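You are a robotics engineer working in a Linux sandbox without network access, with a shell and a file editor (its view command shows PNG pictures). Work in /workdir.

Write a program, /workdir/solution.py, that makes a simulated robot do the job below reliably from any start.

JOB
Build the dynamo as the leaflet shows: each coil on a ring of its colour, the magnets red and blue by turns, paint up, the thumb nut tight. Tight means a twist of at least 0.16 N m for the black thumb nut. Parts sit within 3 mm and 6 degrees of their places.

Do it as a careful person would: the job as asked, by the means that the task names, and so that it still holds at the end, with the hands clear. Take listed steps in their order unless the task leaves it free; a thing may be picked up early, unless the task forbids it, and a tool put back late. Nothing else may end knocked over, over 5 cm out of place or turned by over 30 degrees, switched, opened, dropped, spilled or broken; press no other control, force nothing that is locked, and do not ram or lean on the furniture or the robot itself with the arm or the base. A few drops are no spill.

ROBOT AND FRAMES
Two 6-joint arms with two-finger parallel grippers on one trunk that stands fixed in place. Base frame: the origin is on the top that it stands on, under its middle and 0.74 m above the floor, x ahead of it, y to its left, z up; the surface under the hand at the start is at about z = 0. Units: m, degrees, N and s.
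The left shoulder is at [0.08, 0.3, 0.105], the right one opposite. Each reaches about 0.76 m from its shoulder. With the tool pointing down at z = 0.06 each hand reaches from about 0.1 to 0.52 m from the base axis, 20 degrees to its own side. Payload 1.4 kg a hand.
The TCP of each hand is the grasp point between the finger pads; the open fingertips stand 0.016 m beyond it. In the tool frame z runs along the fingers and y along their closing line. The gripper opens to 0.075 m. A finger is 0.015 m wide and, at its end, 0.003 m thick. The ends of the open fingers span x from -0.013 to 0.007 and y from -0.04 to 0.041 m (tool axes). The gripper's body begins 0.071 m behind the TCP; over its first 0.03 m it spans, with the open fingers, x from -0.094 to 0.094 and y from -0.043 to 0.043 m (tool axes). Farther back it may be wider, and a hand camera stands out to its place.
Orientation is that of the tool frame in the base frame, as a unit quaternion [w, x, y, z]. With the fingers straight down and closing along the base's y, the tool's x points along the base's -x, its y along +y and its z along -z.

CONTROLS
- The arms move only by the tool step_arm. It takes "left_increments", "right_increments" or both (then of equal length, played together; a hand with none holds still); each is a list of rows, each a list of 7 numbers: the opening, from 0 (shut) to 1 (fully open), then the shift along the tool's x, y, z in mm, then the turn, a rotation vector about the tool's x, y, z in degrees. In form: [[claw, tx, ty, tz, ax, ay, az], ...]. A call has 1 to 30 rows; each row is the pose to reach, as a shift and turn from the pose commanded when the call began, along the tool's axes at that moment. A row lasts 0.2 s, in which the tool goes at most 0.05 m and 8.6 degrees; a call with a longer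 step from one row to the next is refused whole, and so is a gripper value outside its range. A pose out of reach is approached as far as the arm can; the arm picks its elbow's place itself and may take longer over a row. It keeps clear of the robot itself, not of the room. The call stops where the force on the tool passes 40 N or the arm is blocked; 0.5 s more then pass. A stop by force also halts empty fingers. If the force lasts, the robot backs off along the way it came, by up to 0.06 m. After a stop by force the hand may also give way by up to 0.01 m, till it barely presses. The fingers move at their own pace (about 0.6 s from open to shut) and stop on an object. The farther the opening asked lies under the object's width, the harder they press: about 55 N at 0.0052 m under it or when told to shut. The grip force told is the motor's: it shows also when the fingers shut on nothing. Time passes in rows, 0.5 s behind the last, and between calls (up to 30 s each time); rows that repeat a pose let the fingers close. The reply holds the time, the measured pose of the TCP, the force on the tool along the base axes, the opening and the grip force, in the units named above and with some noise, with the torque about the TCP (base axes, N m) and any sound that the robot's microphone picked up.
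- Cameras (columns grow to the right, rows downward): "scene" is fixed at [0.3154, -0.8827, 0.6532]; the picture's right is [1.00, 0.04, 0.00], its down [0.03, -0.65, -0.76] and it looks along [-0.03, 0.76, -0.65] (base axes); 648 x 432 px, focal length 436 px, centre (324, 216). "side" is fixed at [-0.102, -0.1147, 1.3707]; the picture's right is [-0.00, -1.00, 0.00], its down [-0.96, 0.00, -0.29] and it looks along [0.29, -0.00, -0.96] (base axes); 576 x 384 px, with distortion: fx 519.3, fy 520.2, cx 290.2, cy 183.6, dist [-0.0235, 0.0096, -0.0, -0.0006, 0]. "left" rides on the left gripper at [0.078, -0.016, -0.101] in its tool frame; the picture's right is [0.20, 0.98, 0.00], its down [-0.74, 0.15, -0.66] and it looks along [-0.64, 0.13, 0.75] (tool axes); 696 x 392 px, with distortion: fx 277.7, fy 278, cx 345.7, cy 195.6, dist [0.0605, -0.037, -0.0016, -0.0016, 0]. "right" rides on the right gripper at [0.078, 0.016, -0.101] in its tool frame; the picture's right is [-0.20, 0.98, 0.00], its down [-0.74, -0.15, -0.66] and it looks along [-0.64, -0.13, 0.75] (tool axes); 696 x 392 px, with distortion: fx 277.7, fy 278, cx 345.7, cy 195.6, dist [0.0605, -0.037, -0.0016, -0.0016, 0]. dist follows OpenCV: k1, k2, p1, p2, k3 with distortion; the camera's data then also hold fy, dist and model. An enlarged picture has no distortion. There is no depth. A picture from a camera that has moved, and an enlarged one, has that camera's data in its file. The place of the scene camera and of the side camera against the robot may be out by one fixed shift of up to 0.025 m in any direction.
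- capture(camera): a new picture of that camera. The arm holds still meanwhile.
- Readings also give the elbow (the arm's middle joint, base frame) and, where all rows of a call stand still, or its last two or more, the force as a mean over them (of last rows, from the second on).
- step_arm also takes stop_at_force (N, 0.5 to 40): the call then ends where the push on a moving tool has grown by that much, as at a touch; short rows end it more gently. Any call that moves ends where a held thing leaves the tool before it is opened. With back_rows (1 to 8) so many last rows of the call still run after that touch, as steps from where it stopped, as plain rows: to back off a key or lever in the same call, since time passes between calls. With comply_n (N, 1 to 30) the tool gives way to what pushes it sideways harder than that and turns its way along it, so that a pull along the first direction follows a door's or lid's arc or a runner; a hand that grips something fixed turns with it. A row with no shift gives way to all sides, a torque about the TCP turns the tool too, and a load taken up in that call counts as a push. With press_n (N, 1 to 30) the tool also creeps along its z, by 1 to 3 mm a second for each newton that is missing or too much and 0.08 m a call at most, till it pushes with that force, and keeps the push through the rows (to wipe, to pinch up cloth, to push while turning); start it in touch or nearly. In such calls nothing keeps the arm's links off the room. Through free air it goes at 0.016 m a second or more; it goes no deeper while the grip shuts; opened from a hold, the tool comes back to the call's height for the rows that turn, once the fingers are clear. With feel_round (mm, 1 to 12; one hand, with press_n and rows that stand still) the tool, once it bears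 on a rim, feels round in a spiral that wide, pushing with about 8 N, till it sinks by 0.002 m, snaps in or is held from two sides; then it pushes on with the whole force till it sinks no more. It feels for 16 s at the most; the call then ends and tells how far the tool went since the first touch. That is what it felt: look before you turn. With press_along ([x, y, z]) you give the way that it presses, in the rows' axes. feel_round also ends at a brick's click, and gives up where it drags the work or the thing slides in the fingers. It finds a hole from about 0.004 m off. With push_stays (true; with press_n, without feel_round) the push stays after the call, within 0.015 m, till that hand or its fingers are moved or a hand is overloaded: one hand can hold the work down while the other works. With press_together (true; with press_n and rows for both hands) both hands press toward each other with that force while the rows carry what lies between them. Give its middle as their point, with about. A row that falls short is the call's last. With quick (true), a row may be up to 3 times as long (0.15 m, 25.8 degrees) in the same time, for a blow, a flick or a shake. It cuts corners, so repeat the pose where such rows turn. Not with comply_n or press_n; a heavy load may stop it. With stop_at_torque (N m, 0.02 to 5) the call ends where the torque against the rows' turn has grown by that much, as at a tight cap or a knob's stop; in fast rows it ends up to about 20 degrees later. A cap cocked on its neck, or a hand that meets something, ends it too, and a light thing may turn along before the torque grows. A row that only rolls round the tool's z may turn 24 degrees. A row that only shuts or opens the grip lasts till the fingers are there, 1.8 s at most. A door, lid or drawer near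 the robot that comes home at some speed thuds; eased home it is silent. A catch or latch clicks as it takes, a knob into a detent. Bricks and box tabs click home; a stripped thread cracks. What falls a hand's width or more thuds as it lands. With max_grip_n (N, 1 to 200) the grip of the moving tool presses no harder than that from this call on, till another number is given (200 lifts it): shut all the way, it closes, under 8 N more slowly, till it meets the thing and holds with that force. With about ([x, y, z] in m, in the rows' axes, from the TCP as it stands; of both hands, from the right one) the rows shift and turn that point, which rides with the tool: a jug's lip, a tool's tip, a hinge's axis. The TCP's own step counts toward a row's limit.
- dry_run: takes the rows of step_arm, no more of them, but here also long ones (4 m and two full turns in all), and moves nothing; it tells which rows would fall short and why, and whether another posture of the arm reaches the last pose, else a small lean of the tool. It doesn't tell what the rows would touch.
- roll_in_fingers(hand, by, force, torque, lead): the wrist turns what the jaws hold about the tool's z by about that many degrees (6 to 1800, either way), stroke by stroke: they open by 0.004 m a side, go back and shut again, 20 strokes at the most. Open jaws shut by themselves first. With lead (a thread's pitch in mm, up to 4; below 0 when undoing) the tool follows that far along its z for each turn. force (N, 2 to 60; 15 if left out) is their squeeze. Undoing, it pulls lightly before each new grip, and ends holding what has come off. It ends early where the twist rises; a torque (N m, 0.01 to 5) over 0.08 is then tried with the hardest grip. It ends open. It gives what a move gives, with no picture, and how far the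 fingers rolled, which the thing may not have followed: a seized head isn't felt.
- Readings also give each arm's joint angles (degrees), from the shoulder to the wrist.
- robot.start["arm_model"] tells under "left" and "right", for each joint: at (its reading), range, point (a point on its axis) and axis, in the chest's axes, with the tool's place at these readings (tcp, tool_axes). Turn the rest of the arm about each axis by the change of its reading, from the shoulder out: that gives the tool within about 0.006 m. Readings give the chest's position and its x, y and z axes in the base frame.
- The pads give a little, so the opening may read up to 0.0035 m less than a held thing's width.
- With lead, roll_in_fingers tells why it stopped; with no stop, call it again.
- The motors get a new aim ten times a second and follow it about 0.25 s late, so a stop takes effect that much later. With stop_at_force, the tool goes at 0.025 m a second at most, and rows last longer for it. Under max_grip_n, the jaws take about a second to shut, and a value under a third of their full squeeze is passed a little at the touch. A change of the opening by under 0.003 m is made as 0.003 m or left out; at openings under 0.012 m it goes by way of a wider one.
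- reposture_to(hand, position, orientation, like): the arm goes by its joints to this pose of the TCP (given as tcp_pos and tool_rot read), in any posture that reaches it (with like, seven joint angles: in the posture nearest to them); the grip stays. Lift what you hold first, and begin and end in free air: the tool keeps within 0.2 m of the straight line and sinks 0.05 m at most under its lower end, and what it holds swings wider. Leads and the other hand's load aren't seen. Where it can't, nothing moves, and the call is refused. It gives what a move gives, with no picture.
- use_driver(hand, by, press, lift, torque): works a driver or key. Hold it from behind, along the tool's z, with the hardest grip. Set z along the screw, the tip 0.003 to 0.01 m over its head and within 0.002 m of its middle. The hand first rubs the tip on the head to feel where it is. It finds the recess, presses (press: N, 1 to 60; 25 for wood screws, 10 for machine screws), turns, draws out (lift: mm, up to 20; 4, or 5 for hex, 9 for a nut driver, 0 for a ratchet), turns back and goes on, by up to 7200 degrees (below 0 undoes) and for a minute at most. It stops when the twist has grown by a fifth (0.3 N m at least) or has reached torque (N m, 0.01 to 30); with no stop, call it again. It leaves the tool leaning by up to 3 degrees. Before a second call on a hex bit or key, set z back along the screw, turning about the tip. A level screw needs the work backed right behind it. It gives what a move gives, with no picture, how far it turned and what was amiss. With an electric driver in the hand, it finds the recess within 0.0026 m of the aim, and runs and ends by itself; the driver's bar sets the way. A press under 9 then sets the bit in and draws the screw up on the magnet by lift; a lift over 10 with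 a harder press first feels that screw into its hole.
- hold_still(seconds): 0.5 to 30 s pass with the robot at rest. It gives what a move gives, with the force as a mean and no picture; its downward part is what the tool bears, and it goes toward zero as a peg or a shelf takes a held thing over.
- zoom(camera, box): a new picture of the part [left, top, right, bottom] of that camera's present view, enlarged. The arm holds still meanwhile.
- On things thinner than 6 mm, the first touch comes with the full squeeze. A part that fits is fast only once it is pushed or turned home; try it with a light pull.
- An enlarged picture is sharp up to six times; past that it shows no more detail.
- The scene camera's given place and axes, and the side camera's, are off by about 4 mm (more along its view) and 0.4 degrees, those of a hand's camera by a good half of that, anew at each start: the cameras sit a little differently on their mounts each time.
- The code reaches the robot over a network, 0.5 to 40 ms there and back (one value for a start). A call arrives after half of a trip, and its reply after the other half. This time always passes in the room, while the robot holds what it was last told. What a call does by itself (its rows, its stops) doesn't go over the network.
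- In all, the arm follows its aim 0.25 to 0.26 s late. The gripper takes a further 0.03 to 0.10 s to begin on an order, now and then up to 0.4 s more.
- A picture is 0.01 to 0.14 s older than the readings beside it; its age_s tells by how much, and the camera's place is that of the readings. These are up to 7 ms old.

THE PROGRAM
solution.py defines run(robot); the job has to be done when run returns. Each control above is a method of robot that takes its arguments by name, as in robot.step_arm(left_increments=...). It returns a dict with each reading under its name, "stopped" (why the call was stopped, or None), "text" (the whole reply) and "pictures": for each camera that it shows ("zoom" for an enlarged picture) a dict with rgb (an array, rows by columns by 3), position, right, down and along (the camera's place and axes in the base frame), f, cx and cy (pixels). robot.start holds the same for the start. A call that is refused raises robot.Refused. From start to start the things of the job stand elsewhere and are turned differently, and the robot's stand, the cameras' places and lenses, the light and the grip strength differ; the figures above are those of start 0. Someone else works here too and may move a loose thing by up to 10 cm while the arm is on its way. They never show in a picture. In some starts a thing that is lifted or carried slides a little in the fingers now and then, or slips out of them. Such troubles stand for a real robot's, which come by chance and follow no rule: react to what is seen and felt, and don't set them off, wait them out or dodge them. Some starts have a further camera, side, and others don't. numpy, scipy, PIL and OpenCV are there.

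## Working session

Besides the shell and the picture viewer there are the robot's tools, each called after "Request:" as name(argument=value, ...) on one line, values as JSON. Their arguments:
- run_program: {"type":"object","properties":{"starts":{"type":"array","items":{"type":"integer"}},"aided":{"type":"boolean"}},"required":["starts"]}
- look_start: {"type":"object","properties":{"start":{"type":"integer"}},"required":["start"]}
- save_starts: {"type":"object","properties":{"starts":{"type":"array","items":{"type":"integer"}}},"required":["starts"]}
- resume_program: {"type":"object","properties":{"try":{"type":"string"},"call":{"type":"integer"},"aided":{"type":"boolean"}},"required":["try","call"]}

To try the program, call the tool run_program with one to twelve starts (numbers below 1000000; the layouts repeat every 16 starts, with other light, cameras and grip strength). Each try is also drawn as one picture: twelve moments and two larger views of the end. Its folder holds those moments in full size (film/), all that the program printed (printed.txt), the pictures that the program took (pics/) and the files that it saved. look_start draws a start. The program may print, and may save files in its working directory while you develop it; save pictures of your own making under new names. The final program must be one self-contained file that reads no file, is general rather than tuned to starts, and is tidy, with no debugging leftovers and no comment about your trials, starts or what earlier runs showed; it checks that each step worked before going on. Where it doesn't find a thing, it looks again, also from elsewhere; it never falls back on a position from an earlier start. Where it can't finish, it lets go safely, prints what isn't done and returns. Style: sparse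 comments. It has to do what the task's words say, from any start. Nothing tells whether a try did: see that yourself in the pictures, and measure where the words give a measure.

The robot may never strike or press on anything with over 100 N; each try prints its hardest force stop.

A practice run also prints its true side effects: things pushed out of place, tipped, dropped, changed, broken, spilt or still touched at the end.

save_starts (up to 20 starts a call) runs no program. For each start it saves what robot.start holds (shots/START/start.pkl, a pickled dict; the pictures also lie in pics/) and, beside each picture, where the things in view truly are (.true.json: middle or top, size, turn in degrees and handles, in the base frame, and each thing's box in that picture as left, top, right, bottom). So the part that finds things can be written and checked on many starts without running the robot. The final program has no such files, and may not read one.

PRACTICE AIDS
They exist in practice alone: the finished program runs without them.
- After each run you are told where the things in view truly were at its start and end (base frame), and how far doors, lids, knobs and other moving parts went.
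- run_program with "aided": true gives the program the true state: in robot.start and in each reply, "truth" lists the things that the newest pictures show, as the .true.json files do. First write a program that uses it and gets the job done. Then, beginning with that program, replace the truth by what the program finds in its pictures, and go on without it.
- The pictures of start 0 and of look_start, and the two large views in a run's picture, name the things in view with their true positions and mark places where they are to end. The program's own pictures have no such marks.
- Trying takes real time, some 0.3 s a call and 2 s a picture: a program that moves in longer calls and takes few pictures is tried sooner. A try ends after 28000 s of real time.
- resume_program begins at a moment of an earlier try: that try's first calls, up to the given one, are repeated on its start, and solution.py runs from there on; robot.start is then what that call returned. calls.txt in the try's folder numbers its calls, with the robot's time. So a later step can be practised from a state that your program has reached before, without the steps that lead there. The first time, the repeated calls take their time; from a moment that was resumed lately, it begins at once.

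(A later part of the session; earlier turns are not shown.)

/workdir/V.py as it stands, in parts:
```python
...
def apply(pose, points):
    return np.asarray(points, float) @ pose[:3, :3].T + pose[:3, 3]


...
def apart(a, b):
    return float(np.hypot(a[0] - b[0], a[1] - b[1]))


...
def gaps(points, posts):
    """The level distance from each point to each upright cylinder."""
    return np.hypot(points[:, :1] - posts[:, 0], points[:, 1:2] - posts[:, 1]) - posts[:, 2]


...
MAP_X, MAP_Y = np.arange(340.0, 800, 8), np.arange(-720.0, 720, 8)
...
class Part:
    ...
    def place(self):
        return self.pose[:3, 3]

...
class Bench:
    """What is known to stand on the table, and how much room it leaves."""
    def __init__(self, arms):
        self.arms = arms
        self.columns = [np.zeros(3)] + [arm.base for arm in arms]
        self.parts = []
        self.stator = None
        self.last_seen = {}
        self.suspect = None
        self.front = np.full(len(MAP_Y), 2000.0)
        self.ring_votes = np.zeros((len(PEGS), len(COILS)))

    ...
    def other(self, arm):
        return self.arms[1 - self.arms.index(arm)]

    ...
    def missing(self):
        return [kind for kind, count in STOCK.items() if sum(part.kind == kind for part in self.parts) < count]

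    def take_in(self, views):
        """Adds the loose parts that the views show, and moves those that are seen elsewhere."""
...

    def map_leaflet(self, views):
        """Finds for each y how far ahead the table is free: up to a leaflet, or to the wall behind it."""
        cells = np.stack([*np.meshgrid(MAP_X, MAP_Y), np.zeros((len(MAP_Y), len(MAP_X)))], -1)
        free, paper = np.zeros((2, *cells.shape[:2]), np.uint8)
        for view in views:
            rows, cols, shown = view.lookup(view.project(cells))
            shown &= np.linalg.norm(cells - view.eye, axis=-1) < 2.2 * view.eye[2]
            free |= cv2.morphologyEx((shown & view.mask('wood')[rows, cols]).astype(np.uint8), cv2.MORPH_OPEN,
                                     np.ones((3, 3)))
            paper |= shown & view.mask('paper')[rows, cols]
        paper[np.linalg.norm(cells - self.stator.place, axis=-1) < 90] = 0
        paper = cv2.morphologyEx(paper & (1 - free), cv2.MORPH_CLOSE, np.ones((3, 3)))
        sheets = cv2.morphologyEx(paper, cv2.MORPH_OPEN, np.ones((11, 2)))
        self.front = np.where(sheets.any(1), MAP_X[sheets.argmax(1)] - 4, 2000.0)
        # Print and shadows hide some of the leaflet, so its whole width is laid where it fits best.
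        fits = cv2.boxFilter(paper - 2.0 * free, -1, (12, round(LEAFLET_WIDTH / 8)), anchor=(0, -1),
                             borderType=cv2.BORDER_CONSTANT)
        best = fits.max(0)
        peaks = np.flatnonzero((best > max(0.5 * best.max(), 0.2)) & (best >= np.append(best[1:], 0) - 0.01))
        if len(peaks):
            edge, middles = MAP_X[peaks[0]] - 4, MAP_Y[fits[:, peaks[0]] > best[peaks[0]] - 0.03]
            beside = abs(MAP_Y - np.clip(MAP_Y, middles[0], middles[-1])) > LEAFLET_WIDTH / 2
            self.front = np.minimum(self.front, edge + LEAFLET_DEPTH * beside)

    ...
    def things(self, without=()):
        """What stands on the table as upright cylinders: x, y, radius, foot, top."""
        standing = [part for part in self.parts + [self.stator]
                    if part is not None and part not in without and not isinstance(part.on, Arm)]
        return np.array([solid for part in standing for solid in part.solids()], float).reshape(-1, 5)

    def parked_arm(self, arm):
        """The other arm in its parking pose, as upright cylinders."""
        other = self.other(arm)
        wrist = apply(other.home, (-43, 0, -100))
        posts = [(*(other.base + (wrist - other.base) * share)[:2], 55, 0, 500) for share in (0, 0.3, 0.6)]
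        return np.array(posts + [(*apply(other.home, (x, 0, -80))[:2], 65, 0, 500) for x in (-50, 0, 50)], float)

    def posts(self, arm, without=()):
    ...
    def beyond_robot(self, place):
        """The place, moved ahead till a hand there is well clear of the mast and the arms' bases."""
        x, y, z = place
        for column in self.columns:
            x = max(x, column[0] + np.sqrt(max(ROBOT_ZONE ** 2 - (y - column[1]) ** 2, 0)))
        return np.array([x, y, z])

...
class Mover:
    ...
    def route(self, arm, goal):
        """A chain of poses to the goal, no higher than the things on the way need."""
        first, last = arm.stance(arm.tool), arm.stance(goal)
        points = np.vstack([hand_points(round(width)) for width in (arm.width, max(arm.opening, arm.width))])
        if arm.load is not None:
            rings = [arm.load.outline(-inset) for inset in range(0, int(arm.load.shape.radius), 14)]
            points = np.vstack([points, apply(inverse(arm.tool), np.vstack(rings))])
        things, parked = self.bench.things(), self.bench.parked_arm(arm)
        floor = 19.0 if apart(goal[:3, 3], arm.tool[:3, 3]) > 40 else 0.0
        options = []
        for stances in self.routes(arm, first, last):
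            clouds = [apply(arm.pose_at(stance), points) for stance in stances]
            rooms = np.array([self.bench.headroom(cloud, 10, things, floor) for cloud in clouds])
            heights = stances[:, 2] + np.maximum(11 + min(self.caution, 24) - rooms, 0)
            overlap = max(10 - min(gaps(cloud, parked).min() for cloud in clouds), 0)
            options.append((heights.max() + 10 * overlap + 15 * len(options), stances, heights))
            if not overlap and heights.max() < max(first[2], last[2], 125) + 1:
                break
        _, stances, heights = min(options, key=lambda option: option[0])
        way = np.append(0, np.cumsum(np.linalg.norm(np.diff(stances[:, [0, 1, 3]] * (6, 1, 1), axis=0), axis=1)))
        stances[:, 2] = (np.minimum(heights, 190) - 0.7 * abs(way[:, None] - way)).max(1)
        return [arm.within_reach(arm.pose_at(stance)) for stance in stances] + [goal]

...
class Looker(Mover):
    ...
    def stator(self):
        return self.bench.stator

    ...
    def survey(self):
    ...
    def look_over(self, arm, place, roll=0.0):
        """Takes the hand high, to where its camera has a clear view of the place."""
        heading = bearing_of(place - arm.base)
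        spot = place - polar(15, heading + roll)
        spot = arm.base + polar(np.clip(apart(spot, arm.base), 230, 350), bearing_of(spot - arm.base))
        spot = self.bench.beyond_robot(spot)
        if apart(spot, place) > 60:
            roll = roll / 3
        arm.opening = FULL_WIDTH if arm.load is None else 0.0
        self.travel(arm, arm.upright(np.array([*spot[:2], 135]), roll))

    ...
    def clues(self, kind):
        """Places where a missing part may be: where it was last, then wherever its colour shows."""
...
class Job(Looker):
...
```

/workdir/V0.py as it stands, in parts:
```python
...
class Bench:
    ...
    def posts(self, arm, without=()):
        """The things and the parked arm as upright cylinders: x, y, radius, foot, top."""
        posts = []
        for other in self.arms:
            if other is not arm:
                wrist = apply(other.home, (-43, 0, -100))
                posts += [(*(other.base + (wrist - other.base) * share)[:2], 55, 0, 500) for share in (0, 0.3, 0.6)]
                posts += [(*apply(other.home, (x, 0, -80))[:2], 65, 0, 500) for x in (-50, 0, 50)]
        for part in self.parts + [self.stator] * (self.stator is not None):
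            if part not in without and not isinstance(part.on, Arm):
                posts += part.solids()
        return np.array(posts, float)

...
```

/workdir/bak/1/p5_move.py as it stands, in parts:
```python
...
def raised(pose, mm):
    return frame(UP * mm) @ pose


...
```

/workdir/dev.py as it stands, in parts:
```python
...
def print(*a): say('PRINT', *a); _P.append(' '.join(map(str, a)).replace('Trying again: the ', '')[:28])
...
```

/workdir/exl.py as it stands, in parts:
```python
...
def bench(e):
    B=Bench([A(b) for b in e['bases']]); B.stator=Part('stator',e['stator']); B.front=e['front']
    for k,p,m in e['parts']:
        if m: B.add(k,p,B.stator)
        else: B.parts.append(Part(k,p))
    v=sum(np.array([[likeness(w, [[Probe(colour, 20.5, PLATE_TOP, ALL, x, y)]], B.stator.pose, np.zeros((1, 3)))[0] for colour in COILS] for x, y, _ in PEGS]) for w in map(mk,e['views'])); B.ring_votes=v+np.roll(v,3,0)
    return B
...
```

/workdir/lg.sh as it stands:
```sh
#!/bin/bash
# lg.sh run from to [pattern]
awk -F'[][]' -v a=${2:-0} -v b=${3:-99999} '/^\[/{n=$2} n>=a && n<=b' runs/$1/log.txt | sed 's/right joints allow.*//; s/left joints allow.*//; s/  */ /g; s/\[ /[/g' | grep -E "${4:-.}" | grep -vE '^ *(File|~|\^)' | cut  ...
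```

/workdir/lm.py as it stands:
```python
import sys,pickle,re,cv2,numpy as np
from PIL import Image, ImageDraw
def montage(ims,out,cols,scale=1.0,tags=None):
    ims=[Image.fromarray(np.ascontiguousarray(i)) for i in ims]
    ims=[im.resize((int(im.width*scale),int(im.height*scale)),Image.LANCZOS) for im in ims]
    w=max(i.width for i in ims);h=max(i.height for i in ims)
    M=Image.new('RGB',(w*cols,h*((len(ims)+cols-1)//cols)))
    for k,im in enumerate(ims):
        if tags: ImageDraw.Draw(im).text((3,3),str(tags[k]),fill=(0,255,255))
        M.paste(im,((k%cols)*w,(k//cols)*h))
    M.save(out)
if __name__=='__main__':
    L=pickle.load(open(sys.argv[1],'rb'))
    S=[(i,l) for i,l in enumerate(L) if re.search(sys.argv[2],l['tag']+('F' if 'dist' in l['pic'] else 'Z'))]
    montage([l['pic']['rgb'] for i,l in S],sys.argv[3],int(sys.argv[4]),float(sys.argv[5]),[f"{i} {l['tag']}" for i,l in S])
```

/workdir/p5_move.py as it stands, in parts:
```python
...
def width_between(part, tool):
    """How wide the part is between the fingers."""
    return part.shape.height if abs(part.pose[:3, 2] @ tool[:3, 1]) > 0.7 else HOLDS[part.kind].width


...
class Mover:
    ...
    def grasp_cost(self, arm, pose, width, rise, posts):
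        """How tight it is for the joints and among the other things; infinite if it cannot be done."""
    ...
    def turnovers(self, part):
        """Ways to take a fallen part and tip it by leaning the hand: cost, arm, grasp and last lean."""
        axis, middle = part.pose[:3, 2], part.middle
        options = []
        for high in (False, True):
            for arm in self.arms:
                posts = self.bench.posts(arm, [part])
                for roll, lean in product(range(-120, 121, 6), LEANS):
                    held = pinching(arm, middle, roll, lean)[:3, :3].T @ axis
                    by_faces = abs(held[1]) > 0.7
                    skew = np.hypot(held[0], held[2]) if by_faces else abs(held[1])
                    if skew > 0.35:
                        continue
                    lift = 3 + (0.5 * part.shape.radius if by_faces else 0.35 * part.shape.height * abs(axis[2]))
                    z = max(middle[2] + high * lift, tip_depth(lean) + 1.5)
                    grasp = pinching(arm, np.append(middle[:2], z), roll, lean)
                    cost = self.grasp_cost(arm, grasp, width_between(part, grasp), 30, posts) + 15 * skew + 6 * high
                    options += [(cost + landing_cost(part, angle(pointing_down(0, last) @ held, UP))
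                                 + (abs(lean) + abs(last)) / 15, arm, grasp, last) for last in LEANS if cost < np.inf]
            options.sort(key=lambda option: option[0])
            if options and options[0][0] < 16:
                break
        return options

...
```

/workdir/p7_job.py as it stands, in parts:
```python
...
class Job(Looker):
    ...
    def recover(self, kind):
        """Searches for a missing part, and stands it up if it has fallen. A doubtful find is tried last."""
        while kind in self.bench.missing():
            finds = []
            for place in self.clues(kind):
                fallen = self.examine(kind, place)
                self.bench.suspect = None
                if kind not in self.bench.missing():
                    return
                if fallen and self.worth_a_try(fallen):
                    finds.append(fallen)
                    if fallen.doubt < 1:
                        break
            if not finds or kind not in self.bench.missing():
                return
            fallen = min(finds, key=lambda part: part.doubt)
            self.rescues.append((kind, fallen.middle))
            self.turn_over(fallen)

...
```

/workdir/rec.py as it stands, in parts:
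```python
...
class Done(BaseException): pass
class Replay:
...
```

```bash
cd /workdir; python3 build.py; cat t27.py; cat build.py; cat fake.py; cat exl.py; cat dev.py; grep -n "parked_arm\|640\|MAP_X" *.py | grep -v "^V\|^solution"
```

```text
# replay surveys; show the free-wood map and the table's left edge
import sys,rec,numpy as np,cv2,V; from V import *
from lm import montage
ims=[];tags=[]
for d in sys.argv[1:]:
    R=rec.Replay(d); J=Job(R); ml=J.bench.map_leaflet
    def hook(views):
        X=np.arange(100.,800,8); cells=np.stack([*np.meshgrid(X,MAP_Y),np.zeros((len(MAP_Y),len(X)))],-1); free,seen=np.zeros((2,*cells.shape[:2]),np.uint8)
        for view in views:
            rows,cols,shown=view.lookup(view.project(cells)); shown&=np.linalg.norm(cells-view.eye,axis=-1)<2.2*view.eye[2]
            free|=cv2.morphologyEx((shown&view.mask('wood')[rows,cols]).astype(np.uint8),cv2.MORPH_OPEN,np.ones((3,3))); seen|=shown
        n=free[:,X>=340].sum(1); sy=J.stator.place[1]
        print(d,'stator',round(sy),[round(MAP_Y[np.flatnonzero(n>k)[-1]]-sy) for k in(0,5,10,20)],flush=True)
        ims.append(np.dstack([free*150+seen*100,seen*100+free*80,seen*100]).transpose(1,0,2)[::-1,::-1].repeat(2,0).repeat(2,1).astype(np.uint8)); tags.append(d); raise rec.Done()
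    J.bench.map_leaflet=hook
    try: J.survey()
    except rec.Done as e:
        if e.args: print(d,e)
montage(ims,'v/a.png',4,1,tags)
import sys,glob
parts=[open(f).read().strip('\n') for f in sorted(glob.glob('p[0-9]_*.py'))]
base='\n\n\n'.join(parts)+'\n'
open('V.py','w').write(base)
open('solution.py','w').write(base+''.join('\n\n'+open(f).read() for f in sys.argv[1:]))
# kinematic stand-in (no pictures) to catch coding errors in planning
from V import *
import V,pickle,sys,time
from truth import truth
np.set_printoptions(precision=1,suppress=True,linewidth=200)
class Fake:
    def __init__(s,n): s.start=pickle.load(open(f'shots/{n}/start.pkl','rb')); s.r=dict(s.start); s.rows=0
    def step_arm(s,**k):
        h='left' if 'left_increments' in k else 'right'; rows=np.array(k[h+'_increments']); assert len(rows)<=30
        w,x,y,z=s.r[h+'_tool_rot']; T=frame(np.array(s.r[h+'_tcp_pos'])*1000,Rotation.from_quat([x,y,z,w]).as_matrix()); prev=np.eye(4)
        for r in rows:
            P=frame(r[1:4],turn(np.radians(r[4:]))); D=inverse(prev)@P; prev=P
            assert np.linalg.norm(D[:3,3])<50 and np.degrees(np.linalg.norm(turn_of(D)))<8.6 and 0<=r[0]<=1
            W=apply(T@P,hand_points(round(max(r[0]*75,s.held*1000)))); a=np.clip(((W[:,0]-s.leaf[0])*.58+W[:,2]*.81),0,326); Q=np.stack([s.leaf[0]+a*.58,np.clip(W[:,1],s.leaf[1]-210,s.leaf[1]+210),a*.81],1)
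            s.clear=min(s.clear,(round(np.linalg.norm(W-Q,axis=1).min()),s.what))
        T=T@P; q=Rotation.from_matrix(T[:3,:3]).as_quat(); s.r=dict(s.r); s.rows+=len(rows)+2.5
        s.r[h+'_tcp_pos']=T[:3,3]/1000; s.r[h+'_tool_rot']=[q[3],*q[:3]]; s.r[h+'_grip_width']=max(r[0]*.075,s.held); s.n+='stop_at_torque' in k; s.r['stopped']='torque' if 'stop_at_torque' in k and s.n>11 else None; s.r[h+'_wrist_torque']=[0,0,0.3*(s.n>11)]; return s.r
    held=n=0
    class Refused(Exception): pass
    def dry_run(s,**k): return {'text':''}
    def roll_in_fingers(s,**k): return s.r
LEAF={0:(515,-105),1:(523,-154),2:(470,132),3:(514,-111),4:(530,40),5:(516,130),6:(523,35),7:(466,-26),8:(509,-77),9:(474,-114),10:(500,-15),11:(509,-90),12:(508,-89),13:(513,61),14:(525,-35),15:(520,-40)}
STAT={2:(253,40),8:(303,-10),9:(253,-110),13:(303,-10)}
for n in map(int,sys.argv[1:]):
    R=Fake(n); J=Job(R); T=truth(n); t0=time.time()
    if n==1: T.append(('white',286,-57))
    S=[t[1:] for t in T if t[0]=='stator'] or [STAT[n]]
    J.bench.stator=Part('stator',frame((*S[0],0))); J.bench.parts=[Part(k,frame((x,y,0))) for k,x,y in T if k in STOCK]
    lx,ly=LEAF[n]; J.bench.front[:]=lx+190; J.bench.front[abs(MAP_Y-ly)<214]=lx; R.leaf=(lx,ly); R.clear=(999,); R.what=''
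    J.survey=lambda:None; J.recover=lambda k:None; J.bench.ring_votes=np.eye(3)[[1,2,0,1,2,0]]; J.right.tips_found=J.left.tips_found=True
    def cl(a,p): R.held=HOLDS[p.kind].width/1000; return True
    J.close_look=cl; J.look_in_hand=lambda a:None; J.sight=lambda a,p,*r:p.pose; J.see_in_seat=lambda *a:np.eye(4)
    out=[]; pk=J.pick
    def pick(a,p,lean,roll): out.append(f'{p.kind[:3]}:{a.name[0]}{lean}'); R.what=f'{p.kind}{p.place[:2].round()}'; pk(a,p,lean,roll)
    J.pick=pick
    try: J.build(); J.clear_hands()
    except (GiveUp,Trouble) as e: out.append(repr(e))
    print(n,R.clear,f'{time.time()-t0:.0f}s sim {R.rows*.2:.0f}s',' '.join(out))
import pickle,glob,numpy as np,cv2,V
from V import *
from t16 import crop
from lm import montage
np.set_printoptions(precision=1,suppress=True,linewidth=200)
class A:
    def __init__(s,b): s.base=b
def mk(c):
    rgb=cv2.imdecode(c['rgb'],1)
    v=V.View(dict(rgb=rgb,right=[1,0,0],down=[0,1,0],along=[0,0,1],position=[0,0,0],f=1,cx=0,cy=0),c['wood'])
    v.pose,v.focal,v.centre,v.lens=c['pose'],c['focal'],c['centre'],c['lens']; v.blind=np.unpackbits(c['blind']).reshape(rgb.shape[:2]); return v
def examples():
    for f in sorted(glob.glob('ex/0*.pkl')):
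        for e in pickle.load(open(f,'rb')): yield e
def bench(e):
    B=Bench([A(b) for b in e['bases']]); B.stator=Part('stator',e['stator']); B.front=e['front']
    for k,p,m in e['parts']:
        if m: B.add(k,p,B.stator)
        else: B.parts.append(Part(k,p))
    v=sum(np.array([[likeness(w, [[Probe(colour, 20.5, PLATE_TOP, ALL, x, y)]], B.stator.pose, np.zeros((1, 3)))[0] for colour in COILS] for x, y, _ in PEGS]) for w in map(mk,e['views'])); B.ring_votes=v+np.roll(v,3,0)
    return B
def draw(v,kind,pose,size=130):
    sk=SKINS[kind]; half=max(t for _,_,t in sk.bodies)/2; im,M=crop(v,apply(pose,UP*half),40 if kind!='rotor' else 105,size)
    for r,f,t in sk.bodies:
        for z,col in((f,(0,255,255)),(t,(255,0,255))):
            for p in v.project(apply(pose,polar(r,np.arange(0,360,15),z)))@M[:,:2].T+M[:,2]: cv2.circle(im,tuple(np.rint(p).astype(int).tolist()),0,col)
    return im
if __name__=='__main__':
    for e in examples():
        o=e['old']; print(e['tag'],e['kind'],'near',e['near'][:2].round(),'st',e['stator'][:2,3].round(),'mounted',sum(m for k,p,m in e['parts']),'old',None if o is None else (Part(e['kind'],o).middle.round(),round(angle(o[:3,2],UP))))
# ---- development logger (not part of the final program)
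import pickle as _pk, time as _tm, traceback as _tb
_LOG, _REC, _N = [], [], [0]
np.set_printoptions(precision=2, suppress=True, linewidth=200)
def say(*a):
    _LOG.append(f'[{_N[0]}] ' + ' '.join(str(np.round(x, 2)) if isinstance(x, (float, np.floating, np.ndarray)) else str(x) for x in a))
class _Rec:
    def __init__(s, robot):
        s._r = robot; s.start = robot.start; s.Refused = robot.Refused
    def __getattr__(s, name):
        f = getattr(s._r, name)
        def call(**kw):
            t = _tm.time()
            try: r = f(**kw)
            except s._r.Refused as e:
                say('REFUSED', name, e); _REC.append((name, kw, str(e))); raise
            _N[0] += 1
            _REC.append((name, kw, {k: ({c: {**p, 'rgb': cv2.imencode('.webp', np.asarray(p['rgb']), [cv2.IMWRITE_WEBP_QUALITY, 101])[1]} for c, p in v.items()} if k == 'pictures' else v) for k, v in r.items()}))
            if name not in ('capture', 'zoom', 'dry_run'):
                h = kw.get('hand') or ('left' if 'left_increments' in kw else 'right'); rows = kw.get(h + '_increments') or [[0] * 7]
                say('   ', name[:4], h[0], len(rows), np.array(rows[-1]), {k: (np.round(v, 2).tolist()) for k, v in kw.items() if 'incre' not in k and k != 'hand'} or '', '->', np.array(r[h + '_tcp_pos']) * 1000, 'F', np.array(r[h + '_ft_force']), 'w', r[h + '_grip_width'] * 1000, *(('T', np.array(r[h + '_wrist_torque'])) if 'stop_at_torque' in kw or kw.get('max_grip_n') in (10, 60) or rows[-1][1:] == [0, 0, 0, 0, 0, 4] else ()), 't', r['clock'], r['stopped'] or '',
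                    ' | '.join(l for l in r['text'].split('\n') if l != r['stopped'] and not l.startswith(("left_", "right_", "chest", "clock", "left joints", "right joints"))))
            return r
        return call
_run = run
_print = print
def print(*a): say('PRINT', *a); _P.append(' '.join(map(str, a)).replace('Trying again: the ', '')[:28])
_P = []
def run(robot):
    try: _run(robot if getattr(robot, 'replay', 0) is True else _Rec(robot))
    except Exception as e: _print("CRASH", repr(e)); say(_tb.format_exc())
    finally:
        _print('|'.join(_P))
        if getattr(robot, 'replay', 0) is not True:
            open('log.txt', 'w').write('\n'.join(_LOG) + '\n'); _pk.dump((robot.start, _REC), open('rec.pkl', 'wb'))
def _d(p): return f'{np.round(p[:3,3],2)} tilt {np.round(np.degrees(turn_of(between(UP,p[:3,2])))[:2],2)} yaw {bearing_of(p[:3,0]):.1f}'
def _n(x):
    if isinstance(x, Arm): return x.name
    if isinstance(x, Part): return f'{x.kind}@{np.round(x.place, 1)}'
    if isinstance(x, Seat): return f'seat({x.on.kind},{np.round(x.place)})'
    if isinstance(x, np.ndarray) and x.shape == (4, 4): return _d(x)
    if isinstance(x, Fit): return f'fit({_d(x.pose)} q {x.quality:.2f}/{x.support:.2f} n {x.count})'
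    if isinstance(x, (tuple, list)): return '(' + ', '.join(_n(y) for y in x[:6]) + ')'
    if isinstance(x, (float, np.floating)): return f'{x:.2f}'
    if isinstance(x, View): return 'view'
    return str(x)
_FITS = []
def _best(n0): return [_n(max(_FITS[n0:], key=lambda x: (x[0], len(x[2].rims), x[3].quality + x[3].support))[3])] if len(_FITS) > n0 else []
def _watch(cls, name, before=False, extra=None):
    f = getattr(cls, name, None)
    if f is None: return
    def g(self, *a, **k):
        if before: say('>>', name, *map(_n, a))
        n0 = len(_FITS)
        try: r = f(self, *a, **k)
        except (Trouble, GiveUp) as e:
            if not hasattr(e, 'said'): say('!!', name, type(e).__name__, e, *(_best(n0) if not before else ()))
            e.said = 1; raise
        if not before or r is not None or extra: say('<<', name, *([] if before else map(_n, a)), *(('=', _n(r)) if r is not None else ()), *(_best(n0) if not before else ()), *(extra(self, *a) if extra else ()))
        return r
    setattr(cls, name, g)
_fit = fit
def fit(view, shape, pose, reaches, slack=(8.0, 5.0), solids=()):
    r = _fit(view, shape, pose, reaches, slack, solids)
    _FITS.append((_N[0], view if _KEEP else None, shape, r, pose, solids, view.blind.copy() if _KEEP else None)); return r
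_KEEP = False
for _x in 'mount pick hand_over push_in screw_down free_hand rescue examine set_down tamp turn_over'.split(): _watch(Job, _x, True)
_watch(Job, 'survey', True, lambda s: ['\n  '.join(_n(p) + f' {p.doubt:.1f}' for p in s.bench.parts), 'missing', s.bench.missing(), s.bench.front[::8], [np.degrees(a.offsets) for a in s.arms], s.stator.place, [a.tips_found for a in s.arms]])
_sight = Job.sight
def _sight2(s, a, w, *r):
    n0 = len(_FITS)
    try: p = _sight(s, a, w, *r)
    except Trouble as e: say('!! sight', e, *_best(n0)); e.said = 1; raise
    f = max([x[3] for x in _FITS[n0:] if x[2] is w.shape], key=lambda f: f.quality)
    say('<< sight', w.kind, _d(p), f'q {f.quality:.2f} n {f.count} moved', np.linalg.norm((f.pose - p)[:3, 3]), *(['held', _d(inverse(p) @ a.load.pose)[:-9]] if a.load else [])); return p
Job.sight = _sight2
_watch(Job, 'close_look'); _watch(Job, 'see_in_seat'); _watch(Job, 'plan')
_watch(Job, 'look_in_hand', False, lambda s, a, *r: ['local', a.load.local[:3, 3], np.degrees(a.load.local[:2, 2])] if a.load else [])
cal3.py:13:    im=drawfit(V,v,sh,P,4); u=(v.project(P[:3,3])*4).astype(int); ims.append(im[:640,max(u[0]-450,0):u[0]+450])
p4_bench.py:7:MAP_X, MAP_Y = np.arange(340.0, 800, 8), np.arange(-720.0, 720, 8)
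p4_bench.py:264:        return (place[0] > -30 and -680 < place[1] < 640 and all(apart(place, other) > size for other, size in taken)
p4_bench.py:274:        cells = np.stack([*np.meshgrid(MAP_X, MAP_Y), np.zeros((len(MAP_Y), len(MAP_X)))], -1)
p4_bench.py:285:        self.front = np.where(sheets.any(1), MAP_X[sheets.argmax(1)] - 4, 2000.0)
p4_bench.py:292:            edge, middles = MAP_X[peaks[0]] - 4, MAP_Y[fits[:, peaks[0]] > best[peaks[0]] - 0.03]
p4_bench.py:306:    def parked_arm(self, arm):
p4_bench.py:314:        return np.vstack([self.parked_arm(arm), self.things(without)])
p5_move.py:85:        things, parked = self.bench.things(), self.bench.parked_arm(arm)
t13.py:5:    cells=np.stack([*np.meshgrid(MAP_X,MAP_Y),np.zeros((len(MAP_Y),len(MAP_X)))],-1); free,paper,seen=np.zeros((3,*cells.shape[:2]),np.uint8)
t13.py:10:    Z=3; im=cv2.resize(im,None,fx=Z,fy=Z,interpolation=cv2.INTER_NEAREST); px=lambda x,y:(int(((x-MAP_X[0])/8+.5)*Z),int(((y-MAP_Y[0])/8+.5)*Z))
```

```bash
cd /workdir; ls runs | tr '\n' ' '; cat ex/a.log ex/b.log; W=200 ./lg.sh 022_start74 0 9999 'PRINT|stop|<< survey' | head -30; cat rec.py
```

```text
002_start0 003_start0 004_start0 005_start10 005_start14 005_start6 006_start0 006_start1 006_start2 006_start3 006_start4 006_start5 006_start7 006_start8 007_start0 007_start6 007_start7 008_start0 008_start10 008_start3 008_start6 009_start2 010_start0 010_start10 010_start11 010_start13 010_start3 010_start6 011_start0 011_start16 011_start32 012_start0 012_start10 012_start12 012_start15 012_start6 012_start7 013_start1 013_start19 013_start2 013_start27 013_start28 013_start29 013_start30 013_start4 013_start5 013_start7 013_start8 013_start9 014_start0 014_start10 014_start11 014_start13 014_start15 014_start4 014_start6 014_start7 015_start19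 015_start30 015_start33 015_start38 015_start39 015_start4 015_start40 015_start42 015_start47 015_start48 015_start5 015_start9 016_start38 017_start49 017_start50 017_start51 017_start52 017_start53 017_start54 017_start56 017_start57 017_start59 017_start60 017_start61 017_start62 018_start64 018_start65 018_start66 018_start67 018_start68 018_start69 018_start72 018_start73 018_start76 018_start77 018_start78 018_start79 019_start70 019_start71 019_start74 019_start75 019_start86 019_start87 019_start90 019_start91 019_start92 019_start93 019_start94 019_start95 020_start1 020_start10 020_start12 020_start2 020_start4 020_start5 020_start8 020_start9 021_start1 021_start10 021_start12 021_start2 021_start4 021_start8 022_start64 022_start65 022_start66 022_start67 022_start68 022_start69 022_start70 022_start71 022_start72 022_start73 022_start74 022_start75 [29] << survey yellow@[322.8 290.6 0. ] 0.9
[59] step l 4 [0.65 2.01 0.41 26.27 0.35 0.19 0.31] {'stop_at_force': 22} -> [364.8 224. 20.6] F [0. 0.4 1.2] w 49.6 t 141.4 
[72] step l 8 [0. 0.38 0.25 27.93 0. 0. -0. ] {'stop_at_force': 14.0} -> [353.5 -16.3 34.3] F [3.9 -4.2 6.4] w 34.8 t 155.4 
[79] step l 4 [0.65 2.04 -0.87 23.55 -0.26 -0.52 -0.08] {'stop_at_force': 22} -> [317.9 130.7 25. ] F [-0.6 -0.1 1. ] w 48.8 t 162.2 
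[90] step l 8 [0. -0.91 0.39 28.3 0. -0. 0. ] {'stop_at_force': 14.0} -> [327.5 29.9 35. ] F [2.6 -0.7 10.7] w 34.8 t 175.4 
[96] PRINT Trying again: the yellow coil is not where it was.
[105] step l 4 [0.65 0.6 0.76 28.03 0.08 -0.36 0.03] {'stop_at_force': 22} -> [367. 354. 21.5] F [-0.8 -0.1 1.2] w 50.0 t 191.9 
[112] PRINT Trying again: the yellow coil slipped out of the fingers.
[126] step l 4 [0.65 -0.33 -3.92 24.91 0.36 -0.11 0.03] {'stop_at_force': 22} -> [329. 115.5 22.8] F [-0.8 0.3 1.4] w 47.7 t 226.7 
[141] step l 8 [0. -0.92 0.93 28.12 -0. -0. -0. ] {'stop_at_force': 14.0} -> [271. 30.5 34.5] F [-1.1 1.2 7.3] w 34.4 t 242.6 
[170] step l 4 [0.65 1.43 -1.43 25.94 -0.18 0.53 -0.21] {'stop_at_force': 22} -> [108.4 152.3 23.4] F [0. 0.8 1.2] w 49.6 t 253.2 
[181] step l 8 [0. 0.28 0.2 28.04 0. -0. -0. ] {'stop_at_force': 14.0} -> [244.6 -15.7 34.6] F [-2.9 2.2 5.3] w 35.2 t 267.9 
[188] step l 4 [0.65 5.98 -2.82 24.85 0.26 -0.23 -0.61] {'stop_at_force': 22} -> [232.3 121.3 25.3] F [-0.4 -0.1 1.2] w 48.8 t 275.9 
[199] step l 8 [0. 1.12 1.3 27.01 -0. -0. 0. ] {'stop_at_force': 14.0} -> [271.5 -64.3 36.5] F [1.6 -4.6 7.3] w 35.2 t 287.7 
[206] step l 4 [0.65 3.03 -4.79 26.9 0.42 -0.27 0.03] {'stop_at_force': 22} -> [273.6 417.7 25.4] F [-0.9 0. 0.4] w 48.8 t 296.7 
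[218] step l 8 [0. 1.32 0.47 29.4 0. -0. -0. ] {'stop_at_force': 14.0} -> [326.6 -63.6 36.4] F [-1. 2.4 3.1] w 35.2 t 310.8 
[227] step l 4 [0.41 5.72 1.79 27.19 0.28 -0.13 -0.41] {'stop_at_force': 22} -> [260.8 356.1 27.6] F [1. 0.2 0.7] w 31.1 t 320.1 
[239] step l 17 [0. 3.44 2.39 70.04 -0. -0. 0. ] {'stop_at_force': 14.0} -> [299.5 -16.3 40.8] F [2.3 -4.1 6.5] w 17.0 t 336.3 
[246] step l 3 [0.57 2.98 -0.7 20.15 -0.07 -0.19 0.02] {'stop_at_force': 22} -> [265.4 203.8 19.9] F [0.2 0.1 0.1] w 42.9 t 343.5 
[252] PRINT Trying again: the bearing slipped out of the fingers.
[546] PRINT Trying again: the left arm did not get through.
[549] step l 2 [1. 0.08 -0.2 -15.55 0.04 -4. 0.05] -> [317.5 522.6 146.3] F [1.8 -2.3 -0.6] w 74.4 t 1095.6 stopped in row 2 (left hand): the arm was blocked (forearm on something outside); the comman
[550] step l 8 [1. 162.75 -156.21 -4.4 1.37 -1.13 41.05] -> [304.3 301.5 149.9] F [3.5 0. 1.1] w 74.4 t 1097.7 the left forearm leant on something, up to 7 N | hardest press of base, trunk or arm so f
[551] step r 17 [1. 79.6 311.83 7.36 -3.78 -1.28 -105.66] -> [288.2 -29. 135.9] F [-0.6 -0.2 0.7] w 75.1 t 1101.7 hardest press of base, trunk or arm so far: 36 N | stops so far: 1
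[554] step r 17 [1. 319.37 2.4 -27.62 3.87 1.08 105.98] -> [302.5 -349.8 152.5] F [3.5 -0.2 1.4] w 75.1 t 1106.7 hardest press of base, trunk or arm so far: 36 N | stops so far: 1
[555] step l 5 [1. -109.09 -41.85 18.74 0.4 0.32 6.38] -> [415.1 263.4 138.6] F [-4.9 1.9 -1.7] w 74.4 t 1108.2 hardest press of base, trunk or arm so far: 36 N | stops so far: 1
[557] step l 10 [1. -0.83 -10.6 0.41 -0.15 0.44 -58.14] -> [415.4 252.1 136.7] F [1.1 -0.2 0.6] w 74.4 t 1113.8 hardest press of base, trunk or arm so far: 36 N | stops so far: 1
[560] step l 18 [1. -18.3 13.39 -0.83 0.49 -0.48 115.68] -> [415.5 275. 136.5] F [-3.7 0.3 -2.3] w 74.4 t 1119.0 hardest press of base, trunk or arm so far: 36 N | stops so far: 1
[562] step l 16 [0.19 -129.08 -306.23 -19.54 2.04 -2.65 98.63] -> [203.2 18. 151.7] F [-0.1 -0.5 0.1] w 14.1 t 1131.6 hardest press of base, trunk or arm so far: 36 N | stops so far: 1
[564] step l 6 [0.19 84.43 -45.43 -3.52 -0.2 0.73 -26.92] -> [268.7 87.2 151.6] F [-0.9 -1. -0.4] w 14.1 t 1136.1 hardest press of base, trunk or arm so far: 36 N | stops so far: 1
import pickle,cv2,sys,numpy as np
from lm import montage
def load(d):
    start,rec=pickle.load(open(f'runs/{d}/rec.pkl','rb')); return start,rec
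def pic(r):
    p=dict(list(r['pictures'].values())[0]); p['rgb']=cv2.imdecode(p['rgb'],1); return p
class Done(BaseException): pass
class Replay:
    replay=True
    class Refused(Exception): pass
    def __init__(s,d,upto=None): s.start,s.rec=load(d); s.i=0; s.upto=upto
    def __getattr__(s,name):
        def call(**kw):
            if s.i>=len(s.rec) or s.i==s.upto: raise Done('end')
            n,k,r=s.rec[s.i]
            if n!=name: raise Done(f'diverged at {s.i+1}: {name} vs {n}')
            s.i+=1
            if isinstance(r,str): raise s.Refused(r)
            r=dict(r); r['pictures']={c:{**p,'rgb':cv2.imdecode(p['rgb'],1)} for c,p in r.get('pictures',{}).items()}
            return r
        return call
if __name__=='__main__':
    # rec.py out cols scale run:1,2,3 run:capture ...
    ims=[];tags=[]
    for a in sys.argv[4:]:
        d,sel=a.split(':'); st,rec=load(d)
        if sel in('capture','zoom'): idx=[i+1 for i,x in enumerate(rec) if x[0]==sel]
        else:
            idx=[]
            for t in sel.split(','):
                if '-' in t: lo,hi=map(int,t.split('-')); idx+=[i for i in range(lo,min(hi,len(rec))+1) if rec[i-1][0] in('capture','zoom')]
                else: idx.append(int(t))
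        for i in idx: ims.append((255*(pic(rec[i-1][2])['rgb']/255)**.8).astype(np.uint8)); tags.append(f'{d} {i}')
    montage(ims,sys.argv[1],int(sys.argv[2]),float(sys.argv[3]),tags)
```

```bash
cd /workdir; mkdir -p bak/9; cp p*.py bak/9/; cp V.py V0.py
python3 - <<'E'
import re
def sub(f,a,b,n=1):
    s=open(f).read(); assert s.count(a)>=1,(f,a); open(f,'w').write(s.replace(a,b) if n==0 else s.replace(a,b,n))
sub('p4_bench.py',"np.arange(340.0, 800, 8), np","np.arange(100.0, 800, 8), np")
sub('p4_bench.py',"        self.front = np.full(len(MAP_Y), 2000.0)\n","        self.front, self.left_wall = np.full(len(MAP_Y), 2000.0), MAP_Y[-1]\n")
sub('p4_bench.py',"""        return (place[0] > -30 and -680 < place[1] < 640 and all(apart(place, other) > size for other, size in taken)
""","""        return (place[0] > -30 and -680 < place[1] < self.left_wall
                and all(apart(place, other) > size for other, size in taken)
""")
sub('p4_bench.py',"""    def map_leaflet(self, views):
        \"\"\"Finds for each y how far ahead the table is free: up to a leaflet, or to the wall behind it.\"\"\"""",
"""    def map_table(self, views):
        \"\"\"Finds the wall on the left, and for each y how far ahead the table is free of the leaflet.\"\"\"""")
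sub('p4_bench.py',"""        paper[np.linalg.norm(cells - self.stator.place, axis=-1) < 90] = 0
""","""        self.left_wall = MAP_Y[free.sum(1) > 3].max(initial=self.stator.place[1] + 450)
        paper[(MAP_X < 340) | (np.linalg.norm(cells - self.stator.place, axis=-1) < 90)] = 0
""")
sub('p4_bench.py',"""    def parked_arm(self, arm):
        \"\"\"The other arm in its parking pose, as upright cylinders.\"\"\"""","""    def tall_things(self, arm):
        \"\"\"The other arm in its parking pose and the left wall, as upright cylinders.\"\"\"""")
sub('p4_bench.py',"""        return np.array(posts + [(*apply(other.home, (x, 0, -80))[:2], 65, 0, 500) for x in (-50, 0, 50)], float)
""","""        posts += [(*apply(other.home, (x, 0, -80))[:2], 65, 0, 500) for x in (-50, 0, 50)]
        return np.array(posts + [(300, self.left_wall + 1e4, 1e4, 0, 500)], float)
""")
sub('p4_bench.py',"self.parked_arm(arm)","self.tall_things(arm)")
sub('p5_move.py',"things, parked = self.bench.things(), self.bench.parked_arm(arm)","things, tall = self.bench.things(), self.bench.tall_things(arm)")
sub('p5_move.py',"gaps(cloud, parked)","gaps(cloud, tall)")
sub('p6_look.py',"map_leaflet","map_table")
sub('p6_look.py',"""        spot = self.bench.beyond_robot(spot)
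""","""        spot = self.bench.beyond_robot(np.minimum(spot, (np.inf, self.bench.left_wall - 135, np.inf)))
""")
E
python3 build.py
cat > t28.py <<'E'
# replay surveys; compare the map with the older build and show the wall
import sys,rec,numpy as np,V,V0
for d in sys.argv[1:]:
    R=rec.Replay(d); J=V.Job(R); ml=J.bench.map_table
    def hook(views):
        ml(views); B=V0.Bench(J.arms); B.stator=J.stator; B.map_leaflet(views)
        J.bench.take_in(views); sy=J.stator.place[1]
        print(d,'stator y',round(sy),'wall',J.bench.left_wall,round(J.bench.left_wall-sy),'front diff',abs(B.front-J.bench.front).max(),'leftmost',round(max(p.place[1] for p in J.bench.parts)-sy),J.bench.missing(),flush=True); raise rec.Done()
    J.bench.map_table=hook
    try: J.survey()
    except rec.Done as e:
        if e.args: print(d,e)
E
cat ex/a.log ex/b.log; ls ex
```

```text
017_start49.pkl
017_start50.pkl
017_start51.pkl
017_start52.pkl
017_start53.pkl
017_start54.pkl
017_start56.pkl
017_start57.pkl
017_start59.pkl
017_start60.pkl
017_start61.pkl
017_start62.pkl
a.log
b.log
d014.pk
```

```bash
cd /workdir; export OMP_NUM_THREADS=1; timeout 550 python3 t28.py 022_start64 022_start65 022_start66 022_start67 022_start68 022_start69 022_start70 022_start71 022_start72 022_start73 022_start74 022_start75 019_start92 019_start93 019_start94 019_start95; cat ex/a.log ex/b.log; ls ex
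```

```text
022_start64 stator y -112 wall 528.0 640 front diff 0.0 leftmost 399 ['green']
022_start65 stator y -212 wall 416.0 628 front diff 0.0 leftmost 365 []
022_start66 stator y 39 wall 616.0 577 front diff 0.0 leftmost 361 []
022_start67 stator y -103 wall 520.0 623 front diff 0.0 leftmost 318 ['rotor']
022_start68 stator y 85 wall 712.0 627 front diff 0.0 leftmost 307 []
022_start69 stator y 89 wall 712.0 623 front diff 0.0 leftmost 384 []
022_start70 stator y -10 wall 600.0 610 front diff 0.0 leftmost 355 ['rotor']
022_start71 stator y -51 wall 576.0 627 front diff 0.0 leftmost 401 ['bearing']
022_start72 stator y -13 wall 608.0 621 front diff 0.0 leftmost 389 ['rotor']
022_start73 stator y -111 wall 520.0 631 front diff 0.0 leftmost 360 ['bearing', 'blue']
017_start49.pkl
017_start50.pkl
017_start51.pkl
017_start52.pkl
017_start53.pkl
017_start54.pkl
017_start56.pkl
017_start57.pkl
017_start59.pkl
017_start60.pkl
017_start61.pkl
017_start62.pkl
a.log
b.log
d014.pk
```

```bash
cd /workdir; python3 - <<'E'
def sub(f,a,b,n=1):
    s=open(f).read(); assert s.count(a)>=1,(f,a); open(f,'w').write(s.replace(a,b) if n==0 else s.replace(a,b,n))
sub('p4_bench.py',".max(initial=self.stator.place[1] + 450)",".max(initial=self.stator.place[1] + 520) - 30")
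sub('p5_move.py',"""                    cost = self.grasp_cost(arm, grasp, width_between(part, grasp), 30, posts) + 15 * skew + 6 * high
""","""                    cost = self.grasp_cost(arm, raised(grasp, -4), width_between(part, grasp), 34, posts)
                    cost += 15 * skew + 6 * high
""")
E
python3 build.py; cat mkex.py; cat t26.py; cat t23.sh t23.py; cat t22.py t17.sh; ps aux | grep mkex
```

```text
# dump every spot_fallen call of a recorded run
import sys,rec,pickle,numpy as np,cv2
for d in sys.argv[1:]:
    G={'__name__':'sol'}; exec(compile(open(f'runs/{d}/solution.py').read(),'solution.py','exec'),G)
    R=rec.Replay(d); out=[]
    class N(list):
        def __getitem__(s,i): return R.i
    G['_N']=N(); sf=G['Bench'].spot_fallen
    def hook(B,views,kind,near):
        e=dict(tag=f'{d[:3]}_{d[9:]}.{R.i}',kind=kind,near=near.copy(),parts=[(p.kind,p.pose.copy(),p.on is not None) for p in B.parts],stator=B.stator.pose.copy(),front=B.front.copy(),
               offsets=[a.offsets.copy() for a in B.arms],bases=[a.base.copy() for a in B.arms],
               views=[dict(rgb=cv2.imencode('.png',v.rgb.astype(np.uint8))[1],pose=v.pose.copy(),focal=v.focal,centre=v.centre,lens=v.lens,blind=np.packbits(v.blind),wood=v.wood) for v in views])
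        r=sf(B,views,kind,near); e['old']=None if r is None else r.pose.copy(); out.append(e); return r
    G['Bench'].spot_fallen=hook
    def stop(*a): raise rec.Done('nut')
    G['Job'].screw_down=stop
    try: G['run'](R)
    except rec.Done as e: print(d,'replay:',e,R.i,len(out),flush=True)
    pickle.dump(out,open(f'ex/{d}.pkl','wb'))
# which of the found fallen parts can be taken?
import sys,time; sys.argv=sys.argv[:1]; from exl import *; from fake import Fake
o=sorted(pickle.load(open('v/n50.pk','rb'))+pickle.load(open('v/n51.pk','rb')),key=lambda o:o['i']); E={e['tag'][2:]:e for e in examples()}
for x in o:
    if x['true'] is None or x['tag'] not in E: continue
    e=E[x['tag']]
    if apart(x['middle'],e['stator'][:2,3])>110: continue
    J=Job(Fake(0)); B=bench(e); J.bench.stator,J.bench.parts,J.bench.front=B.stator,B.parts,B.front
    p=Part(x['kind'],x['pose']); t0=time.time(); opts=J.turnovers(p)
    print(x['tag'],x['kind'],f"tilt {x['tilt']:.0f}",p.middle,len(opts),[(round(c,1),a.name[0],np.round(a.stance(g)[2:4]).tolist(),l) for c,a,g,l,*_ in opts[:1]],f'{time.time()-t0:.1f}s')
export OMP_NUM_THREADS=1
python3 t23.py 0 2 $@ & python3 t23.py 1 2 $@; wait; python3 t24.py $1
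# numeric regression of spot_fallen: positives (with reference middles) and negatives (kinds that are all accounted for)
import sys,time,os; from exl import *
src=open('t22.py').read(); exec(src[src.index('POS='):src.index('part,n=')])
POS.update({'50.268':(274,60,24),'50.394':(274,60,24),'54.395':(255,-31,48),'54.497':(255,-31,48),'54.524':(255,-31,48),'54.627':(255,-31,48),'57.453':(430,82,8),'61.297':(348,22,33),'61.495':(348,22,33),'62.274':(329,-5,26),'62.360':(329,-5,26)})
part,n,name=int(sys.argv[1]),int(sys.argv[2]),sys.argv[3]; sel=sys.argv[4:]
lf=V.locate_fallen; last=[None]
def hook(*a): last[0]=lf(*a); return last[0]
V.locate_fallen=hook
if os.environ.get('PATCH'): exec(open(os.environ['PATCH']).read(),V.__dict__)
E=list(examples()); D=pickle.load(open('ex/d014.pk','rb')); jobs=[]; rng=np.random.default_rng(1)
for e in E:
    if e['tag'][4:] in POS: jobs.append((e,e['kind'],POS[e['tag'][4:]]))
for e in D: jobs.append((e,e['kind'],e['place'] if e['tag'][4:].split('.')[0] not in('0','6','7','13') else 'ref'))
for e in E:
    full=[k for k in STOCK if sum(p[0]==k for p in e['parts'])==STOCK[k] and k!='rotor']
    for k in rng.permutation(full)[:2 if apart(e['near'],e['stator'][:2,3])<130 else 1]: jobs.append((e,str(k),None))
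    if e['tag'][4:] not in POS and e['old'] is None: jobs.append((e,e['kind'],None))
out=[]
for i,(e,kind,true) in enumerate([j for j in jobs if not sel or j[1] in sel]):
    if i%n!=part: continue
    views=[mk(c) for c in e['views']]; B=bench(e); B.spot_fallen(views,kind,e['near']); pose,score=last[0]; q=Part(kind,pose)
    inside=B.in_work_area(q.middle) or apart(q.middle,B.stator.place)<95
    out.append(dict(i=i,pose=pose,tag=e['tag'][2:],kind=kind,true=true,middle=q.middle,tilt=angle(pose[:3,2],UP),score=score*inside,im=np.hstack([draw(v,kind,pose,125) for v in views])))
pickle.dump(out,open(f'v/{name}{part}.pk','wb'))
# run spot_fallen (current V.py) over the examples; positives are listed with a rough true middle
import sys,time; from exl import *
POS={'49.226':(324,-86,8),'49.235':(323,-87,8),'49.332':(389,-317,33),'49.409':(315,-119,12),'50.117':(261,138,14),'50.168':(206,77,29),'50.268':0,'50.394':0,'51.202':(392,68,6),'52.262':(401,42,10),'52.321':(348,-31,37),
'53.162':(249,171,15),'54.214':(436,27,7),'54.223':(433,26,9),'54.247':(180,76,7),'54.395':0,'54.497':0,'54.524':0,'54.627':0,'56.73':(388,9,19),'56.106':(388,9,19),'56.157':(351,32,22),'56.339':(351,32,22),'56.409':(351,32,22),'56.574':(351,32,22),
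'56.769':(220,44,10),'56.779':(220,44,10),'56.841':(338,-100,40),'57.186':(235,-138,29),'57.453':0,'59.260':(493,109,8),'59.269':(493,109,8),'60.50':(305,-61,22),'60.56':(305,-61,22),'60.82':(270,28,9),'60.333':(290,-100,21),'60.474':(290,-100,21),
'61.225':(261,116,8),'61.234':(261,116,8),'61.297':0,'61.495':0,'62.154':(308,67,29),'62.274':0,'62.360':0}
part,n=int(sys.argv[1]),int(sys.argv[2]); sel=sys.argv[3:]; out=[]
lf=V.locate_fallen; last=[None]
def hook(*a): last[0]=lf(*a); return last[0]
V.locate_fallen=hook
E=[e for e in examples() if not sel or e['tag'][4:] in sel or e['kind'] in sel or ('pos' in sel and e['tag'][4:] in POS) or ('neg' in sel and e['tag'][4:] not in POS and e['old'] is None)]
for i,e in enumerate(E):
    if i%n!=part: continue
    views=[mk(c) for c in e['views']]; t0=time.time(); B=bench(e); r=B.spot_fallen(views,e['kind'],e['near']); pose,score=last[0]; q=Part(e['kind'],pose); t=e['tag'][4:]
    err=f' e{np.linalg.norm(q.middle-POS[t]):.0f}' if POS.get(t) else ''
    tag=f"{t} {e['kind']} {'+' if t in POS else '-'} s{score:.2f} {'ACC' if r else 'rej'} t{angle(pose[:3,2],UP):.0f} {q.middle.round().astype(int).tolist()}{err}"
    out.append((i,np.hstack([draw(v,e['kind'],pose,125) for v in views]),tag,time.time()-t0))
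pickle.dump(out,open(f'v/o{part}.pk','wb'))
export OMP_NUM_THREADS=1
python3 ${T:-t17.py} 0 2 $@ & python3 ${T:-t17.py} 1 2 $@; wait
python3 -c "
import pickle; from lm import montage
o=sorted(pickle.load(open('v/o0.pk','rb'))+pickle.load(open('v/o1.pk','rb')),key=lambda x:x[0]); print(len(o),max(x[3] for x in o))
montage([x[1] for x in o],'v/a.png',4,1,[x[2] for x in o])"
agent     3285  0.0  0.0   4320  2620 ?        S    10:22   0:00 grep mkex
```

```bash
cd /workdir; python3 - <<'E'
def sub(f,a,b,n=1):
    s=open(f).read(); assert s.count(a)>=1,(f,a); open(f,'w').write(s.replace(a,b) if n==0 else s.replace(a,b,n))
sub('p7_job.py',"""            for place in self.clues(kind):
""","""            for count, place in enumerate(self.clues(kind)):
""")
sub('p7_job.py',"""                    finds.append(fallen)
                    if fallen.doubt < 1:
                        break
""","""                    finds.append(fallen)
                if any(part.doubt < 1 + 0.03 * count for part in finds):
                    break
""")
sub('p7_job.py','A doubtful find is tried last.','A doubtful find has to wait.')
E
python3 build.py dev.py; export OMP_NUM_THREADS=1; timeout 500 python3 fake.py 1 4 5 2>&1 | grep -v "nut does not"
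```

```text
1 (27, 'bearing[503.  92.]') 15s sim 615s gre:r0 whi:r0 yel:r0 gre:l0 gre:r0 whi:r0 yel:r16 sle:r0 bea:r20 bea:r0 rot:r0 bea:l0 bea:r0 red:r0 red:r0 blu:r0 blu:r0 nut:r0
4 (30, 'white[448. 179.]') 13s sim 618s gre:l0 whi:l0 yel:l0 gre:l0 whi:l0 yel:l0 sle:l0 bea:l0 rot:r16 bea:l20 bea:l0 red:l0 red:l0 blu:r0 blu:l0 blu:r0 nut:r0 nut:l0
5 (17, 'sleeve[526. 369.]') 17s sim 599s gre:l0 whi:l0 yel:l0 gre:l0 whi:l0 yel:l0 sle:l0 bea:l0 rot:r16 bea:l0 red:l0 red:l0 blu:l0 blu:r0 nut:r0 nut:l0
```

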